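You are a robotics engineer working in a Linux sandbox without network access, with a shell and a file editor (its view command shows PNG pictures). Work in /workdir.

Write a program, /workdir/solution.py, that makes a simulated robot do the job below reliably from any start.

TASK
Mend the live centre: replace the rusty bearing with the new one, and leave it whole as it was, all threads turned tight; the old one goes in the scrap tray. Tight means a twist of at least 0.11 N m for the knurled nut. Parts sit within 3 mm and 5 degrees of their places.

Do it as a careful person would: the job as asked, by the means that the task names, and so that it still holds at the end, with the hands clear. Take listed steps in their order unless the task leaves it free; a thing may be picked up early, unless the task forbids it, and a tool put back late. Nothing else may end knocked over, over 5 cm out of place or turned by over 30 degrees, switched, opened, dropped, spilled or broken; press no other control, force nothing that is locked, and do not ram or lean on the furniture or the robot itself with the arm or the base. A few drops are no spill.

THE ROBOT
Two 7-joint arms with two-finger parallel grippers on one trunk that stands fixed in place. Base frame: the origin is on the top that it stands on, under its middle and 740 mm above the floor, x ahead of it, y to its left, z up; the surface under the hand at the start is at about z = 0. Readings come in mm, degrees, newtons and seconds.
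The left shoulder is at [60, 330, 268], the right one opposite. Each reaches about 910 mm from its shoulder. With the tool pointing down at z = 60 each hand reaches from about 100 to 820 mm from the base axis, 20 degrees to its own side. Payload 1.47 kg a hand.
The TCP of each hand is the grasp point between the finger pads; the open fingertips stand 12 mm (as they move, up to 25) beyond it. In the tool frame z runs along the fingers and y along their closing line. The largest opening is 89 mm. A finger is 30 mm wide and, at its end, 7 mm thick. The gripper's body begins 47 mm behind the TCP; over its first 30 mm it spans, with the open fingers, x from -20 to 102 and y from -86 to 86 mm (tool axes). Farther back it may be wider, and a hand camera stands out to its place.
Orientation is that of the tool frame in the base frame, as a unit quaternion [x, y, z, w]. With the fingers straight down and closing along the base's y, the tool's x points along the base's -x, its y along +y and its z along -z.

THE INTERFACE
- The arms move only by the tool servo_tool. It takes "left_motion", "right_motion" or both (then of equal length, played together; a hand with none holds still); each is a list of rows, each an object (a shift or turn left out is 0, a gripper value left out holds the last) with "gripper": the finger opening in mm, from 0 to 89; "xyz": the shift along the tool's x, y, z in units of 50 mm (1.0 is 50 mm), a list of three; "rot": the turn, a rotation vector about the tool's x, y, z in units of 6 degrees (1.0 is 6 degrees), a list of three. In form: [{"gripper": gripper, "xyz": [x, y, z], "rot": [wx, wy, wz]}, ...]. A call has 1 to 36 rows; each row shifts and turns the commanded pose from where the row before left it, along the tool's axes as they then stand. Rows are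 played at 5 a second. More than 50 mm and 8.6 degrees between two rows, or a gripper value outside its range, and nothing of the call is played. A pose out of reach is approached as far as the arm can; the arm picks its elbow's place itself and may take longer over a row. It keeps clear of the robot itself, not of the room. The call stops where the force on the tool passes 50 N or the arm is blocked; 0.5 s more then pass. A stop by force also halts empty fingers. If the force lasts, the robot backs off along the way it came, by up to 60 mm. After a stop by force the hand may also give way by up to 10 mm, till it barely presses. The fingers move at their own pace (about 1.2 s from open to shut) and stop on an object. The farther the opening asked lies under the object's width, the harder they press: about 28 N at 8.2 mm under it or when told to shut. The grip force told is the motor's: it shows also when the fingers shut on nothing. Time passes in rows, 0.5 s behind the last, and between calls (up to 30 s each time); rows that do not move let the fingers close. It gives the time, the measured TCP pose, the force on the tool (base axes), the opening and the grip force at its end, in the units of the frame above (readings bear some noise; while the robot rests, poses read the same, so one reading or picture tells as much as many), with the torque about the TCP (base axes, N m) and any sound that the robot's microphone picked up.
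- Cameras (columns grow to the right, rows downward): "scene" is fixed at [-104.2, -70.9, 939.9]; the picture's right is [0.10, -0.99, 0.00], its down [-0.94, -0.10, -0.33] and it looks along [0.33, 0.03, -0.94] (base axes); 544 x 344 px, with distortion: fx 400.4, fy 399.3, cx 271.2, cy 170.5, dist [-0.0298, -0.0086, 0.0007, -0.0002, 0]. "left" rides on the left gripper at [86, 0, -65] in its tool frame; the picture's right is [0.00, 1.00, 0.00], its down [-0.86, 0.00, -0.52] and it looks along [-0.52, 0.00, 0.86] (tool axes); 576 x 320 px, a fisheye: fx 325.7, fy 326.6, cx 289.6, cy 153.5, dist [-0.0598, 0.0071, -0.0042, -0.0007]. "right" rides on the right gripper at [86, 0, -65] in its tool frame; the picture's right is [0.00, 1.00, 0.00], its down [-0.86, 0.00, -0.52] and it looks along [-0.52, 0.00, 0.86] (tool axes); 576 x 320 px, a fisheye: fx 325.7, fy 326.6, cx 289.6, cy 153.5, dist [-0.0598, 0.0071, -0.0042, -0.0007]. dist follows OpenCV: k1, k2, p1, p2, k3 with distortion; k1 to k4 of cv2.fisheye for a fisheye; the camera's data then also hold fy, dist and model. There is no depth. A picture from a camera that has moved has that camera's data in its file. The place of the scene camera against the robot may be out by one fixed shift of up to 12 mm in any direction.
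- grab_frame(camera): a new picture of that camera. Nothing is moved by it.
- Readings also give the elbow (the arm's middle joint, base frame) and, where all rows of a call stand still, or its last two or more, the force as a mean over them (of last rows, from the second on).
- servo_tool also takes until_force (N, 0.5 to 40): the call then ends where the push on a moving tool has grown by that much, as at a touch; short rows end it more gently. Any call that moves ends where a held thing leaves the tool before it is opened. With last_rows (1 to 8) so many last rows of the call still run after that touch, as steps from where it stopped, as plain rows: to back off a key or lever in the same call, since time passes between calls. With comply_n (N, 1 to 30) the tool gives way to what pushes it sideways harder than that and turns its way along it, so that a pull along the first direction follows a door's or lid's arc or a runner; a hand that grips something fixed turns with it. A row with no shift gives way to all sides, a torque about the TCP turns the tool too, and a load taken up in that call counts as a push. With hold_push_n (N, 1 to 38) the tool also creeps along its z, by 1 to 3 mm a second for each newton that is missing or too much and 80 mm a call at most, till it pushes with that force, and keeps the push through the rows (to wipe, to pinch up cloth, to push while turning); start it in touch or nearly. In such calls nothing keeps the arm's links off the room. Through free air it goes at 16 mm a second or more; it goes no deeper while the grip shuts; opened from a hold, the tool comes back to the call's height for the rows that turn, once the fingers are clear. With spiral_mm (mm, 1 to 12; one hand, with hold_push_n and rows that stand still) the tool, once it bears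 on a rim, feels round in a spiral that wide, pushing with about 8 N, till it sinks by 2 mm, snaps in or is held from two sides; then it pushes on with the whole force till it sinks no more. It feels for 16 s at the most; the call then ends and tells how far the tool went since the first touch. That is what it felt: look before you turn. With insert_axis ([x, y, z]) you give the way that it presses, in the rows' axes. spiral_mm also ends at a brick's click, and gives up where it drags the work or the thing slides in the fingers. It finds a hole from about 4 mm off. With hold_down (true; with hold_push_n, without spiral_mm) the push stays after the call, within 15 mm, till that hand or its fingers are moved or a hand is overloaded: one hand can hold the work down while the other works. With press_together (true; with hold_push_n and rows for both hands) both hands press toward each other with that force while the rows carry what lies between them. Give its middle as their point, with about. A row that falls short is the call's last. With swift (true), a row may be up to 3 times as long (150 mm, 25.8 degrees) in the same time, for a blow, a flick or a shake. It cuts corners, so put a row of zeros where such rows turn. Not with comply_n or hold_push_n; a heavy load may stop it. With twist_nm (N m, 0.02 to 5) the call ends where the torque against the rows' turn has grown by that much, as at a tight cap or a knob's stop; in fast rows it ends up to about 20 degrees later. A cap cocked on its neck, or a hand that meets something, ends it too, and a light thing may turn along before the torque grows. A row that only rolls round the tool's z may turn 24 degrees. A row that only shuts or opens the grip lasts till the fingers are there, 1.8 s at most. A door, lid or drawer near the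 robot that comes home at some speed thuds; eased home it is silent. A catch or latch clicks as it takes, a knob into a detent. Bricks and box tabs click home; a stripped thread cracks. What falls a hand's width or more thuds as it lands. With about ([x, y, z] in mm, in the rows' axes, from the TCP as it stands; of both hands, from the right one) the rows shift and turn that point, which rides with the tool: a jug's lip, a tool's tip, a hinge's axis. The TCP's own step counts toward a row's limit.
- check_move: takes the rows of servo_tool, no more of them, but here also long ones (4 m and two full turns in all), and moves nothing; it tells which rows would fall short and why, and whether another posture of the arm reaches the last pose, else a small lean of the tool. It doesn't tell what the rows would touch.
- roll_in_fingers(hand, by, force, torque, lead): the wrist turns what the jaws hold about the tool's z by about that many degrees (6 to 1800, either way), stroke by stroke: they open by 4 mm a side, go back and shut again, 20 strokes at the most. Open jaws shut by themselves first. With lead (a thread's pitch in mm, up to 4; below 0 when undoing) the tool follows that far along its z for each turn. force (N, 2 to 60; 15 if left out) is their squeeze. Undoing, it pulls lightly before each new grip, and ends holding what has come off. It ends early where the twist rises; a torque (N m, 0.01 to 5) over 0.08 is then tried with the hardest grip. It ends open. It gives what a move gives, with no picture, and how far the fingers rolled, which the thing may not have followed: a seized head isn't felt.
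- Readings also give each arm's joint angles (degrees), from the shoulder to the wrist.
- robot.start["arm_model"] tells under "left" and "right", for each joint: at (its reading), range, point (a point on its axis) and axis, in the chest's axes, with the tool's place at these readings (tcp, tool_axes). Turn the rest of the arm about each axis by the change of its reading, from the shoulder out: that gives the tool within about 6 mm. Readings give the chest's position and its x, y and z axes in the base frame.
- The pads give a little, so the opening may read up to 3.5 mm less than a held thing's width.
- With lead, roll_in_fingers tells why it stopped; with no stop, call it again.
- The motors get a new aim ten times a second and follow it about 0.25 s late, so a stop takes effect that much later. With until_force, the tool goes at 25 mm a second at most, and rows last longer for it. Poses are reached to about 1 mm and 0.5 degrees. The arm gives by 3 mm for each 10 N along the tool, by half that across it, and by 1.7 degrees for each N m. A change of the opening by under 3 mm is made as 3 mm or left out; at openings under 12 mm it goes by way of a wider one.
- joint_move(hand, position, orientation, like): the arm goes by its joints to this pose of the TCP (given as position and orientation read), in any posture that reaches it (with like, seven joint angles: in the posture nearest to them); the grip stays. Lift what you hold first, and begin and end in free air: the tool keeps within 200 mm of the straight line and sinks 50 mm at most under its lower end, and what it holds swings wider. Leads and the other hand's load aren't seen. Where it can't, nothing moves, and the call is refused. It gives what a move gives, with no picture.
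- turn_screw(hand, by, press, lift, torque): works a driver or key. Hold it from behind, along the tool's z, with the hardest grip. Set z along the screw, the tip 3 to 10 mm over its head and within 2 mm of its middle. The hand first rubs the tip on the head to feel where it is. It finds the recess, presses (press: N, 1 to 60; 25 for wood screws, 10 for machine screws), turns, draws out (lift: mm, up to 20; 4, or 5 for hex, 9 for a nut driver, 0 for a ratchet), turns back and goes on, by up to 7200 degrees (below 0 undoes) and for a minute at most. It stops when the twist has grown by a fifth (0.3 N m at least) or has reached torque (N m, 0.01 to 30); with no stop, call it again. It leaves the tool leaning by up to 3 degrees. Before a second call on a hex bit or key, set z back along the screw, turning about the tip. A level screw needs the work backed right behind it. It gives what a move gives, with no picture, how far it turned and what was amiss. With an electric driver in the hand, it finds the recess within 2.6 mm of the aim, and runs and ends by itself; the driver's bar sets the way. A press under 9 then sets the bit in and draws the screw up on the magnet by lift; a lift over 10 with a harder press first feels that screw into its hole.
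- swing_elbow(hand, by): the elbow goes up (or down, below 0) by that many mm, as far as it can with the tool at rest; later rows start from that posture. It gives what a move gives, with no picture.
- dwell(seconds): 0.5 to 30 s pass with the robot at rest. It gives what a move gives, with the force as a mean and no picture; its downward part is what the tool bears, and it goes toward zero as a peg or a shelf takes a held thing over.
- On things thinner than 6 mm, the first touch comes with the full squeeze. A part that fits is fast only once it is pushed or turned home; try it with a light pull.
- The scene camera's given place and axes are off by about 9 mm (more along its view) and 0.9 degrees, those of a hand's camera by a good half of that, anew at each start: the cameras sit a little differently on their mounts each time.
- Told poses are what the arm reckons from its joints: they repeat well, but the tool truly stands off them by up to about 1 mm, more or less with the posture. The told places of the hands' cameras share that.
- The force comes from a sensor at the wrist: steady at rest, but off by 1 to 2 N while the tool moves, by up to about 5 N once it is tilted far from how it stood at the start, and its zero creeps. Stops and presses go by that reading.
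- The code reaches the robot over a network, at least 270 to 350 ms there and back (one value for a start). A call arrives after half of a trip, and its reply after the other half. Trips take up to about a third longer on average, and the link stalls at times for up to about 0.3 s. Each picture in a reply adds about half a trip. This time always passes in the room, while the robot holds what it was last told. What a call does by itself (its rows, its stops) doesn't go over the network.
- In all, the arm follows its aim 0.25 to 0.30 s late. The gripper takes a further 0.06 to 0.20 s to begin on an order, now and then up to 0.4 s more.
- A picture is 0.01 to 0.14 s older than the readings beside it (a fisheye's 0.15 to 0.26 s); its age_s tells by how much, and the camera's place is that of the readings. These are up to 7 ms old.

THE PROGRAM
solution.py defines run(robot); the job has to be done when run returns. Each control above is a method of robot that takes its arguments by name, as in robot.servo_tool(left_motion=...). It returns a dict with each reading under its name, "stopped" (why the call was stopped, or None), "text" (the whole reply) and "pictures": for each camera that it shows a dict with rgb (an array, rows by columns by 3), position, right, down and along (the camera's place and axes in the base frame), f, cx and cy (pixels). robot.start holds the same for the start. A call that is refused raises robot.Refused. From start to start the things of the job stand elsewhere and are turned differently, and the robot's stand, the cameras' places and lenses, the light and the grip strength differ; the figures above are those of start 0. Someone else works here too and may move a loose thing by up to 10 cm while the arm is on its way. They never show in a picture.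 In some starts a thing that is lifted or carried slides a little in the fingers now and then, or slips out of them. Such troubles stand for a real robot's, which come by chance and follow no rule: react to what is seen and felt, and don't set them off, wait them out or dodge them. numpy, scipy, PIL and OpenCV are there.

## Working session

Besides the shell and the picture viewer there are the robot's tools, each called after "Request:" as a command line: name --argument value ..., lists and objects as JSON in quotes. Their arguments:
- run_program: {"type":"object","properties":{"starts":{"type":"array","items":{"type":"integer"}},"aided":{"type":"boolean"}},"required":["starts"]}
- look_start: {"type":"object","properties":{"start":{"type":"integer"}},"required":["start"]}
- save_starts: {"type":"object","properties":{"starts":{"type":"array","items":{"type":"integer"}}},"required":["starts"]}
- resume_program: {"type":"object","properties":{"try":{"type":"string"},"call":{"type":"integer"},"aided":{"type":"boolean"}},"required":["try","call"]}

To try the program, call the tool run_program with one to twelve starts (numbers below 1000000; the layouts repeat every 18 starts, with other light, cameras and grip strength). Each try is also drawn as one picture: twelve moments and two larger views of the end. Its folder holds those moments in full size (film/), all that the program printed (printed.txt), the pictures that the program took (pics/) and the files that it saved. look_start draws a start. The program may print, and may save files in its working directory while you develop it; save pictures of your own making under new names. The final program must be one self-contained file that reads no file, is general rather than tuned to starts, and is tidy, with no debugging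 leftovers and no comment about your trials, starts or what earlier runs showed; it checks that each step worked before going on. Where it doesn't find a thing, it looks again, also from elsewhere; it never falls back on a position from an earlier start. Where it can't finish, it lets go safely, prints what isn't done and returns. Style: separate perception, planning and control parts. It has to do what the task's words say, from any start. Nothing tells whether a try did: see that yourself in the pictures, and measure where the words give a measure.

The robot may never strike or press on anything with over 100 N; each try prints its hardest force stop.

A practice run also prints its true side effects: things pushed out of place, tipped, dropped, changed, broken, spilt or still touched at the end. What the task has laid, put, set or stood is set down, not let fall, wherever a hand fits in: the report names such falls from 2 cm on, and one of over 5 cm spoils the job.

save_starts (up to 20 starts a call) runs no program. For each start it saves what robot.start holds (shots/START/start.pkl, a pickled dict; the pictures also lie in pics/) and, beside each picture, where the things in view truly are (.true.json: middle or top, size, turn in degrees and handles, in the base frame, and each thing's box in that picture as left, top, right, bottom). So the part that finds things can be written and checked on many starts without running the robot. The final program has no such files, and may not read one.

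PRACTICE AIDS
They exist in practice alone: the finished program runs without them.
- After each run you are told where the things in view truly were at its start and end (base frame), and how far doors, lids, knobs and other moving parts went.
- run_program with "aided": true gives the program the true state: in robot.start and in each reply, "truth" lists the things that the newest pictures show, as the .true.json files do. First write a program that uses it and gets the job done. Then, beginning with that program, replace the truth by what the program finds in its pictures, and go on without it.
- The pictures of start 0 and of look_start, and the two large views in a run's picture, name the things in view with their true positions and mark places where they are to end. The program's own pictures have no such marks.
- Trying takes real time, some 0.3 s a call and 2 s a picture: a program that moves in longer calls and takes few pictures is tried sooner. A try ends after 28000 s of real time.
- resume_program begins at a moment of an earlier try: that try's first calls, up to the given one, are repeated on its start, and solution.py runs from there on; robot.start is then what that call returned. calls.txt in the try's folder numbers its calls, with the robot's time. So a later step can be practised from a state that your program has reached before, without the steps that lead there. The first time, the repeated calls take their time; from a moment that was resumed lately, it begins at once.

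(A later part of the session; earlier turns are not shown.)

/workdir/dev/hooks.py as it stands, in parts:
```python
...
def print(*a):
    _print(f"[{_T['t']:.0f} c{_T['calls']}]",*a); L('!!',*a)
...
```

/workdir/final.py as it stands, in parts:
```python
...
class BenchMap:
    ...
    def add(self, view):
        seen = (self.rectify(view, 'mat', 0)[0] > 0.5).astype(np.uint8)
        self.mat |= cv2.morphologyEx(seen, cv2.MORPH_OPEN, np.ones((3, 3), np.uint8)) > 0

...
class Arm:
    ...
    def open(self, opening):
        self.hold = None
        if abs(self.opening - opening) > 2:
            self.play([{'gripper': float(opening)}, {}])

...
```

```bash
cd /workdir && sed -n 291,540p src/b_perception.py
```

```text
    def lookup(self, layer, points):
        index = (np.asarray(points)[..., :2] - self.CORNER) / self.CELL
        return View.sample(layer.astype(np.float32, copy=False), index[..., ::-1])

    def find_rectangle(self, views, colour, height, size, near=None):
        """The best rectangle of this colour and size with mat around it, and a score up to 1."""
        def evidence(name, level):
            amount, known = np.sum([self.rectify(view, name, level) for view in views], 0)
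            return amount / np.maximum(known, 1e-3), np.minimum(known, 1)

        (inside, known), (mat, _) = evidence(colour, height), evidence('mat', height / 2)
        filling, border = (known * (2 * inside - 1)).astype(np.float32), (known * (mat - inside)).astype(np.float32)
        allowed = True if near is None else level_distance(self.cells, near) < 260
        offsets = grid(*[around(112, self.CELL)] * 2).reshape(57, 57, 2)
        best = None, -1.0
        for angle in np.arange(0.0, 180, 5):
            distance = Rectangle(np.zeros(2), angle, size).distance(offsets)
            core, band = distance < 0, (distance > 4) & (distance < 24)
            scores = allowed * (cv2.filter2D(filling, -1, core / core.sum()) + cv2.filter2D(border, -1, band / band.sum())) / 2
            cell = np.unravel_index(np.argmax(scores), self.SHAPE)
            if scores[cell] > best[1]:
                best = Rectangle(at_height(self.cells[cell], 0), angle, size), float(scores[cell])
        return best


class Scene:
    """What is known to stand where. `clutter` and `wall` are plans of the distance to each."""
    WALL_MARGIN = 45  # a wall may stand this far inside the rim of the mat as it is seen

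    def __init__(self, bench, stand, tray, shoulders):
        self.bench, self.stand, self.tray = bench, stand, tray
        self.columns = [*shoulders, np.zeros(3)]
        self.stack = [RUSTY, SLEEVE, SEALED, CONE, NUT]
        self.loose = {}  # part -> its place on the bench
        known = (stand.plate.distance(bench.cells) < 25) | (tray.distance(bench.cells) < 25)
        for shoulder in shoulders:
            known |= level_distance(bench.cells, shoulder) < COLUMN_RADIUS + 25
        _, labels, stats, _ = cv2.connectedComponentsWithStats((bench.mat | known).astype(np.uint8))
        free = labels == 1 + np.argmax(stats[1:, cv2.CC_STAT_AREA])
        _, labels, stats, _ = cv2.connectedComponentsWithStats((~free).astype(np.uint8))
        free |= (stats[:, cv2.CC_STAT_AREA] * bench.CELL ** 2 < 1500)[labels]
        self.clutter = cv2.distanceTransform(free.astype(np.uint8), cv2.DIST_L2, 5) * bench.CELL - bench.CELL
        airy = free | np.any([level_distance(bench.cells, column) < 200 for column in self.columns], 0)
        airy = cv2.fillConvexPoly(np.zeros(bench.SHAPE, np.uint8), cv2.convexHull(cv2.findNonZero(airy.astype(np.uint8))), 1)
        self.wall = cv2.distanceTransform(airy, cv2.DIST_L2, 5) * bench.CELL - self.WALL_MARGIN

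    def remove(self, part):
        self.loose.pop(part, None)
        self.stack = [other for other in self.stack if other is not part]

    def to_clutter(self, points):
        return self.bench.lookup(self.clutter, points)

    def to_wall(self, points):
        return self.bench.lookup(self.wall, points)

    def may_lie(self, part, points, floor):
        """Whether the part could lie at each point, on the floor of this height: mat, tray or plate."""
        to_plate, to_tray = self.stand.plate.distance(points), self.tray.distance(points)
        on_floor = {0: (to_plate > -8) & (to_tray > 0) & (self.to_clutter(points) > 0),
                    TRAY_FLOOR: to_tray < 0,
                    PLATE_TOP: to_plate < 4}[floor]
        taken = [(self.stand.middle, FLANGE_RADIUS + 3), *((column, 60) for column in self.columns[:2]),
                 *((place.middle, other.radius + 3) for other, place in self.loose.items() if other is not part)]
        return on_floor & np.all([level_distance(points, middle) > radius for middle, radius in taken], 0)


# ---- loose parts ----------------------------------------------------------------------

RESTING_SPREAD, LEANING_SPREAD = (5, 5, 0.5, 0.1, 0.1, 10), (5, 5, 2, 15, 15, 15)


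def colour_scores(view, part, middles, axes):
    """How much of the part's skin shows its colour, for each of many middles."""
    total, weight = np.zeros(middles.shape[:-1]), 0.5
    for points, normals, colour in part.skin:
        telling = normals @ axes[2] > least_rise(colour)
        if telling.any():
            points = middles[..., None, :] + points[telling] @ axes.T
            pixels = view.project(points)
            facing = (unit(view.eye - points) * (normals[telling] @ axes.T)).sum(-1)
            weights = ramp(facing, 0.15, 0.4) * view.sample(view.beyond_hand, pixels)
            total, weight = total + (weights * view.sample(view.colours[colour], pixels)).sum(-1), weight + weights.sum(-1)
    return total / weight


def silhouette(view, part, middles, axes):
    """Pixels all round the part's silhouette and the outward normals there, for each of many middles."""
    centres, outward = view.project(middles)[..., None, :], direction(np.arange(20) * 18.0)[:, :2]
    support = ((view.project(middles[..., None, :] + part.outline.points[::2] @ axes.T) - centres) @ outward.T).max(-2)
    reach = support[..., None, :] / np.maximum(outward @ outward.T, 1e-3)
    return centres + reach.min(-1, keepdims=True) * outward, outward[reach.argmin(-1)]


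def surround_scores(view, part, middles, axes, scene):
    """For each of many middles: how much bare floor shows round the part, and how much of its silhouette
    stands out against that floor; what is hidden counts half. On the dark plate, anything of another colour
    or lighter than the part's rim passes for floor."""
    rim, normals = silhouette(view, part, middles, axes)
    step = normals * (1 + 0.9 * view.pixels_per_mm(middles))[..., None, None]
    inner, outer, ring = rim - step, rim + step, rim + 3 * step
    on_mat, on_plate = view.on_level(ring, 0), view.on_level(ring, PLATE_TOP)
    lighter = ramp(view.sample(view.lightness, ring) - view.sample(view.lightness, inner), 0.05, 0.25)
    floor = np.where(scene.stand.plate.distance(on_plate) < 3, np.maximum(1 - view.sample(view.colours[part.colour], ring), lighter),
                     np.maximum(view.sample(view.colours['mat'], ring), view.sample(view.colours['red'], ring)))
    contrast = ramp(np.linalg.norm(view.sample(view.tones, outer) - view.sample(view.tones, inner), axis=-1), 0.03, 0.11)
    covered = (scene.to_clutter(on_mat) < 4) | (level_distance(on_plate, scene.stand.middle) < FLANGE_RADIUS + 3)
    shaded = np.abs(scene.tray.distance(on_mat) - 8) < 12
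    floor, shown = np.maximum(floor, 0.85 * shaded), view.sample(view.beyond_hand, ring)
    return [(shown * np.maximum(score, 0.5 * covered) + 0.5 * (1 - shown)).mean(-1) for score in (floor, floor * contrast)]


def rough_places(views, part, trials, count, held=False, scene=None):
    """The best few of many trial places, given as (middles, axis) pairs, no two of them alike."""
    ranked = []
    for middles, axis in trials:
        axes = axes_along(axis)
        scores = np.ones(len(middles)) if held else np.mean([colour_scores(view, part, middles, axes) for view in views], 0)
        keep = np.argsort(-scores)[:min(4000, (scores > 0.3).sum())]
        if len(keep):
            middles, scores = middles[keep], scores[keep]
            scores *= np.mean([outline_scores(view, part.outline.moved(np.zeros(3), axes), middles, held) for view in views], 0)
            if scene:
                scores *= np.mean([surround_scores(view, part, middles, axes, scene) for view in views], 0).prod(0) ** 1.5
            ranked += [(scores[i], Place(middles[i], axis)) for i in np.argsort(-scores)[:200]]
    chosen = []
    for _, place in sorted(ranked, key=lambda entry: -entry[0]):
        if all(np.linalg.norm(place.middle - other.middle) > 4 or place.axis @ other.axis < 0.9 for other in chosen):
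            chosen.append(place)
            if len(chosen) == count:
                break
    return chosen


def fit_place(views, part, start, spread, stand, expected=None, frame=np.eye(3), held=False):
    """Fit a part's place to the edges in the pictures. `spread` is how far it may be from the expected
    place: along the axes of `frame`, then about them. Returns the place and its share of edges found."""
    expected = expected or start
    base = axes_along(start.axis)
    outlines = [part.outline.only(~stand.hides([], view.eye, part.outline.moved(start.middle, base).points)) for view in views]

    def placed(p):
        return start.middle + frame @ p[:3], turn_matrix(frame @ p[3:]) @ base

    prior = np.r_[(expected.middle - start.middle) @ frame, np.degrees(np.cross(start.axis, expected.axis)) @ frame]
    found, edges = fit_edges(lambda p: [(view, outline.moved(*placed(p)), None) for view, outline in zip(views, outlines)],
                             np.zeros(6), prior, spread, held=held)
    middle, axes = placed(found)
    return Place(middle, axes[:, 2]), edges


def fit_lying(views, part, start, scene):
    """Fit a loose part. The quality, up to 1, asks for its colour, its edges and bare floor round it."""
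    leaning = abs(wrap(4 * start.tilt)) > 8
    place, edges = fit_place(views, part, start, LEANING_SPREAD if leaning else RESTING_SPREAD, scene.stand)
    axes = axes_along(place.axis)
    points = part.outline.moved(place.middle, axes).points
    if (level_distance(points, scene.stand.middle) < np.where(points[:, 2] < 12.5, FLANGE_RADIUS, COLLAR_RADIUS) - 2.5).any():
        return place, 0.0
    colour = np.mean([colour_scores(view, part, place.middle, axes) for view in views])
    floor = np.mean([surround_scores(view, part, place.middle, axes, scene)[0] for view in views])
    return place, float(ramp(colour, 0.25, 0.65) * (ramp(edges, 0.1, 0.9) + ramp(floor, 0.55, 0.97)) / 2 - 0.04 * leaning)


def best_of(fits):
    return max(fits, key=lambda fit: fit[1], default=(None, 0.0))


def resting_axes(part):
    """The ways a part can lie other than upright: leaning on something, on its side or upside down."""
    tilts = (25, 55, 90) if part.symmetric else (20, 90, 120)
    axes = [math.cos(math.radians(tilt)) * UP + math.sin(math.radians(tilt)) * direction(angle)
            for tilt in tilts for angle in np.arange(0.0, 180 if tilt == 90 and part.symmetric else 360, 30 if tilt < 40 else 18)]
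    return axes + ([] if part.symmetric else [-UP])


def find_lying(views, part, scene, axes=(UP,), near=np.zeros(2), within=math.inf, apart_from=()):
    """Look for a loose part that lies with one of these axes, near a point and apart from others.
    The first picture suggests places, and all of them judge these."""
    view, colours = views[0], [part.colour] if len(axes) == 1 else [colour for _, _, colour in part.skin]
    colour = cv2.blur(np.max([view.colours[name] for name in colours], 0) * view.beyond_hand, (3, 3))
    reach = 2 * round(part.radius * view.pixels_per_mm(at_height(view.tcp, 0))) + 1
    rows, columns = np.nonzero(cv2.dilate(colour, np.ones((reach, reach), np.uint8))[::2, ::2] > 0.5)
    trials = []
    for floor in (0, TRAY_FLOOR, PLATE_TOP) if len(rows) else ():
        pixels = 2.0 * np.c_[columns, rows]
        points = view.on_level(pixels, floor + part.height / 2)
        keep = (scene.may_lie(part, points, floor) & (level_distance(points, near) < within)
                & (level_distance(points, view.eye) < 1.8 * view.eye[2]))
        for point in apart_from:
            keep &= level_distance(points, point) > 25
        pixels = pixels[keep][~scene.stand.hides(scene.stack, view.eye, points[keep])]
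        trials += [(view.on_level(pixels, floor + part.depth(axis)), axis) for axis in axes if len(pixels)]
    starts = rough_places(views, part, trials, 3 if len(axes) == 1 else 8, scene=scene)
    return best_of(fit_lying(views, part, start, scene) for start in starts)


def find_on_shaft(view, part, stand):
    """Look for a part anywhere along the spindle, or else hanging askew on its thin end."""
    def best(trials, spread):
        fits = [fit_place([view], part, place, spread, stand) for place in rough_places([view], part, trials, 3)]
        return best_of((place, edges * float(ramp(colour_scores(view, part, place.middle, axes_along(place.axis)), 0.15, 0.5)))
                       for place, edges in fits)

    foot = at_height(stand.middle, part.height / 2)
    place, quality = best([(foot + grid(around(1, 1), around(1, 1), np.arange(part.seat, TIP_TOP + 1, 0.8)), UP)], (0.3, 0.3, 3, 1, 1, 0.1))
    if quality < 0.6 and part is not NUT:
        play = around(3, 1) * max(1, part.height / 12)
        middles = foot + grid(np.unique(np.r_[play, play / 2]), np.unique(np.r_[play, play / 2]),
                              np.arange(SHOULDER_TOP - 0.6 * part.height, SHOULDER_TOP + 3, 1.4))
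        axes = [unit(UP + slope * side) for slope in (0.22, 0.45) for side in direction(np.arange(0.0, 360, 30))]
        askew, askew_quality = best([(middles, axis) for axis in axes], (1.5, 1.5, 2, 6, 6, 0.1))
        if askew_quality > max(quality + 0.2, 0.5):
            return askew, askew_quality
    return place, quality


def sight_in_hand(view, hold, stand, shifts, turns, spread):
    """The best fit of the held part, in the tool frame, among shifts and turns from where it was last seen."""
    last = hold.sight or hold.place
    expected = Place(view.tcp + view.axes @ last.middle, view.axes @ last.axis)
    trials = [(expected.middle + shifts @ view.axes.T, turn_matrix(view.axes[:, 1] * turn) @ expected.axis) for turn in turns]
    fits = [fit_place([view], hold.part, start, spread, stand, expected, view.axes, held=True)
            for start in [expected] + rough_places([view], hold.part, trials, 2, held=True)]
    place, quality = fits[0] if fits[0][1] > best_of(fits)[1] - 0.05 else best_of(fits)
    return Place((place.middle - view.tcp) @ view.axes, place.axis @ view.axes), quality


def learn_hold(view, hold, stand):
    """Note how a part that has just been grasped looks, while it still rests where it lay."""
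    sight, quality = sight_in_hand(view, hold, stand, grid(around(2.5, 0.5), around(1.5, 0.5), [0]), [0], (2, 1, 0.02, 0.02, 1, 0.02))
    return replace(hold, sight=sight), quality


def find_in_hand(view, hold, stand):
    """Measure how far the held part has slid, or turned about the closing line, since it was last seen."""
    slides, turns = np.arange(-4, 16, 0.7), around(21, 7)
    sight, quality = sight_in_hand(view, hold, stand, grid([0], [0], slides), turns, (0.02, 0.3, 3, 0.02, 1, 0.02))
    other, other_quality = sight_in_hand(view, hold, stand, grid(around(8, 0.8), [0], slides), turns, (3, 0.3, 3, 0.02, 5, 0.02))
    if other_quality > quality + 0.2:
        sight, quality = other, other_quality
    last = hold.sight or hold.place
    shift, turn = (sight.middle - last.middle) * (1, 0, 1), np.degrees(np.cross(last.axis, sight.axis)) * (0, 1, 0)
    if np.linalg.norm(shift) < 0.8 and abs(turn[1]) < 3:
        return hold, quality
    return Hold(hold.part, Place(hold.place.middle + shift, turn_matrix(turn * (abs(turn[1]) >= 3)) @ hold.place.axis), sight), quality
```

```bash
cd /workdir && cat > dev/lint.py <<'EOF'
import ast,re,sys,collections
src=open('final.py').read(); t=ast.parse(src)
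words=collections.Counter(re.findall(r'[A-Za-z_]\w*',src))
for n in ast.walk(t):
    if isinstance(n,(ast.FunctionDef,ast.ClassDef)) and words[n.name]<2 and not n.name.startswith('__'): print('unused def',n.name,n.lineno)
    if isinstance(n,ast.FunctionDef):
        stores=collections.defaultdict(list); loads=set()
        for m in ast.walk(n):
            if isinstance(m,ast.Name):
                (stores[m.id].append(m.lineno) if isinstance(m.ctx,ast.Store) else loads.add(m.id))
        for k,v in stores.items():
            if k not in loads and k!='_': print('unused var',n.name,k,v)
        for a in n.args.args:
            if a.arg not in loads and a.arg!='self': print('unused arg',n.name,a.arg)
        if n.end_lineno-n.lineno>36: print('long fn',n.name,n.end_lineno-n.lineno)
for n in t.body:
    if isinstance(n,ast.Assign):
        for m in ast.walk(n.targets[0]):
            if isinstance(m,ast.Name) and words[m.id]<2: print('unused const',m.id)
attrs=collections.Counter(m.attr for m in ast.walk(t) if isinstance(m,ast.Attribute) and isinstance(m.ctx,ast.Load))
for m in ast.walk(t):
    if isinstance(m,ast.Attribute) and isinstance(m.ctx,ast.Store) and not attrs[m.attr]: print('unused attr',m.attr,m.lineno)
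L=src.split('\n')
print('over120',sum(len(l)>120 for l in L),'over130',sum(len(l)>130 for l in L), 'max',max(map(len,L)))
if len(sys.argv)>1:
    for i,l in enumerate(L,1):
        if len(l)>int(sys.argv[1]): print(i,len(l),l)
EOF
python3 dev/lint.py 120
```

```text
unused var fasten pose [2000]
over120 57 over130 20 max 155
305 131             'black': cv2.medianBlur(np.maximum(neutral * ramp(light, 0.15, 0), ramp(light, -1.1, -1.35) * ramp(red, 0.3, 0.2)), 5),
384 129         return offsets[best[1]] + np.clip((before[best] - after[best]) / (4 * bend), -0.25, 0.25), ramp(peaks[best], 0.008, 0.03)
481 121                           (grid(*[around(2 * step, step)] * 2, around(span / 2, 2 * step)), around(min(span, 12), 1.5))):
483 124         scores = np.array([outline_scores(view, trial.outline(stack, view.eye), stand.middle + shifts) for trial in trials])
508 122                                for (view, outline, mount), target in zip(layout(p), targets)] + [(p - expected) / spread])
555 127             scores = allowed * (cv2.filter2D(filling, -1, core / core.sum()) + cv2.filter2D(border, -1, band / band.sum())) / 2
580 125         airy = cv2.fillConvexPoly(np.zeros(bench.SHAPE, np.uint8), cv2.convexHull(cv2.findNonZero(airy.astype(np.uint8))), 1)
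619 123             total, weight = total + (weights * view.sample(view.colours[colour], pixels)).sum(-1), weight + weights.sum(-1)
640 133     floor = np.where(scene.stand.plate.distance(on_plate) < 3, np.maximum(1 - view.sample(view.colours[part.colour], ring), lighter),
642 121     contrast = ramp(np.linalg.norm(view.sample(view.tones, outer) - view.sample(view.tones, inner), axis=-1), 0.03, 0.11)
646 123     return [(shown * np.maximum(score, 0.5 * covered) + 0.5 * (1 - shown)).mean(-1) for score in (floor, floor * contrast)]
654 124         scores = np.ones(len(middles)) if held else np.mean([colour_scores(view, part, middles, axes) for view in views], 0)
658 128             scores *= np.mean([outline_scores(view, part.outline.moved(np.zeros(3), axes), middles, held) for view in views], 0)
660 122                 scores *= np.mean([surround_scores(view, part, middles, axes, scene) for view in views], 0).prod(0) ** 1.5
676 127     outlines = [part.outline.only(~stand.hides([], view.eye, part.outline.moved(start.middle, base).points)) for view in views]
682 123     found, edges = fit_edges(lambda p: [(view, outline.moved(*placed(p)), None) for view, outline in zip(views, outlines)],
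694 126     if (level_distance(points, scene.stand.middle) < np.where(points[:, 2] < 12.5, FLANGE_RADIUS, COLLAR_RADIUS) - 2.5).any():
698 122     return place, float(ramp(colour, 0.25, 0.65) * (ramp(edges, 0.1, 0.9) + ramp(floor, 0.55, 0.97)) / 2 - 0.04 * leaning)
709 130             for tilt in tilts for angle in np.arange(0.0, 180 if tilt == 90 and part.symmetric else 360, 30 if tilt < 40 else 18)]
738 127         return best_of((place, edges * float(ramp(colour_scores(view, part, place.middle, axes_along(place.axis)), 0.15, 0.5)))
742 140     place, quality = best([(foot + grid(around(1, 1), around(1, 1), np.arange(part.seat, TIP_TOP + 1, 0.8)), UP)], (0.3, 0.3, 3, 1, 1, 0.1))
758 126     trials = [(expected.middle + shifts @ view.axes.T, turn_matrix(view.axes[:, 1] * turn) @ expected.axis) for turn in turns]
767 134     sight, quality = sight_in_hand(view, hold, stand, grid(around(2.5, 0.5), around(1.5, 0.5), [0]), [0], (2, 1, 0.02, 0.02, 1, 0.02))
775 129     other, other_quality = sight_in_hand(view, hold, stand, grid(around(8, 0.8), [0], slides), turns, (3, 0.3, 3, 0.02, 5, 0.02))
782 135     return Hold(hold.part, Place(hold.place.middle + shift, turn_matrix(turn * (abs(turn[1]) >= 3)) @ hold.place.axis), sight), quality
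826 122         return self.shoulder + flange - self.WRIST_OFFSET * unit(flange - along * (flange * along).sum(-1, keepdims=True))
840 130             return np.array([np.hypot(*offset[:2]), bearing_of(offset), offset[2], self.twist(pose.tcp, pose.heading), pose.lean])
920 122         found += [(cylinder(place.middle, part.radius + 3 * (place.tilt > 10)), place.middle[2] + part.depth(-place.axis))
938 131             bodies.append((tcps + axes @ hold.place.middle, hold.part.radius, hold.part.depth(unit(hold.place.axis * (1, 1, -1)))))
942 129         rooms = [np.where(bottoms < top + headroom, distance(centres) - radii, 500) for distance, top in self.obstacles(**which)]
944 141             rooms.append(np.where(centres[..., 2] + 130 > self.parked_hand[2], level_distance(centres, self.parked_hand) - 110 - radii, 500))
957 123             cost += 60 * (np.linalg.norm(tcps - end.tcp, axis=-1) < 40) * (np.abs(wrap(2 * (headings - end.heading))) < 50)
1004 126             tcps, headings, leans = (np.array([getattr(pose, key) for pose in options]) for key in ('tcp', 'heading', 'lean'))
1017 131         cost = self.costs(linkage, now, tcps, headings, lean, approach_opening(hold.part), without=[hold.part]) + spot_costs[index]
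1035 145         tcps = spots[best, None] + part.height / 2 * UP - tool_axes(headings, np.full_like(headings, lean)) @ grasp_hold(part, lean).place.middle
1042 132         return self.layings(linkage, now, hold, spots, np.where(room > 14, 0.3 * level_distance(spots, self.tray.middle), math.inf))
1045 135         """Poses for nearly shut fingers that push a part along the tray's outer wall and past its corner; None if there is no room."""
1058 125                 cost = self.costs(linkage, now, ahead, np.full(len(ahead), heading), 0.0, PUSH_OPENING, without=[part]).max()
1069 133         good = np.all([(self.clearance(linkage, tcps, axes, part.width + 10, stand=False) > margin) & (linkage.slack(tcps, axes) > 0)
1077 121             if len(self.spindle_window(linkage, NUT, lean)) >= 13 and len(self.spindle_window(linkage, CONE, lean)) >= 3:
1107 146                          key=lambda option: abs(option[0] - max(start.tcp[2], goal.tcp[2])) + np.linalg.norm(option[1]) + 40 * (option[2] != 0.5))
1111 148             via = Pose(tcp, bearing_of(tcp - linkage.shoulder) + np.interp(share, (0, 1), turns), np.interp(share, (0, 1), (start.lean, goal.lean)))
1358 131                       *((f'take off the {part.name}', lambda part=part: self.strip(part)) for part in (NUT, CONE, SEALED, SLEEVE)),
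1360 124                       *((f'fit the {part.name}', lambda part=part: self.fit(part)) for part in (NEW, SLEEVE, SEALED, CONE)),
1508 155                 arm.move(arm.pose.shifted(40 * unit((arm.linkage.shoulder - arm.tcp) * (1, 1, 0)) * (level_distance(arm.tcp, arm.linkage.shoulder) > 300)))
1630 126         """The place of the part on the spindle if it is seen there, else None. Bare steel can pass for the spindle itself."""
1692 125         arm.settle(pose.shifted(max(part.depth(place.axis) + part.depth(-place.axis) + 5, TRAY_TOP + 2) * UP), tolerance=0.7)
1748 131         """Shut the fingers on a part of the stack. They centre on it, which tells where the axis lies along their closing line."""
1753 134         self.plan.stand = replace(stand, middle=stand.middle + 0.4 * closing * np.clip((arm.tcp - stand.middle) @ closing, -1.5, 1.5))
1765 133             return self.take(arm, part, place, self.go(arm, plan.grasps(arm.linkage, arm.pose, part, place, self.lean), above=HOVER))
1847 128                     tray, score = plan.bench.find_rectangle([arm.look()], 'red', TRAY_TOP / 2, TRAY_SIZE, near=plan.tray.middle)
1864 132         slack = {arm: np.minimum(arm.linkage.slack_above(spots, 30), arm.linkage.slack_above(spots, 90)).max() for arm in self.arms}
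1895 122         arm.settle(arm.hold.pose_for(at_height(axis, TIP_TOP + 5 + part.height / 2), pose.heading, arm.hold.upright_lean))
1942 125         return grasp_hold(NUT, self.lean).pose_for(NUT.seated(self.plan.stand.middle).middle + rise * UP, heading, self.lean)
1950 122         stopped = arm.feel([arm.hold.pose_for(middle + share / 360 * THREAD_PITCH * UP, start.heading + share, start.lean)
1958 126         arm.follow([[self.nut_pose(heading - left, rise) for left in np.linspace(turn, 0, math.ceil(abs(turn) / 8) + 2)[1:]]])
2000 129             pose = self.go(arm, plan.spindle_poses(arm.linkage, arm.pose, grasp_hold(NUT, self.lean), NUT.seat + rise), above=25)
```

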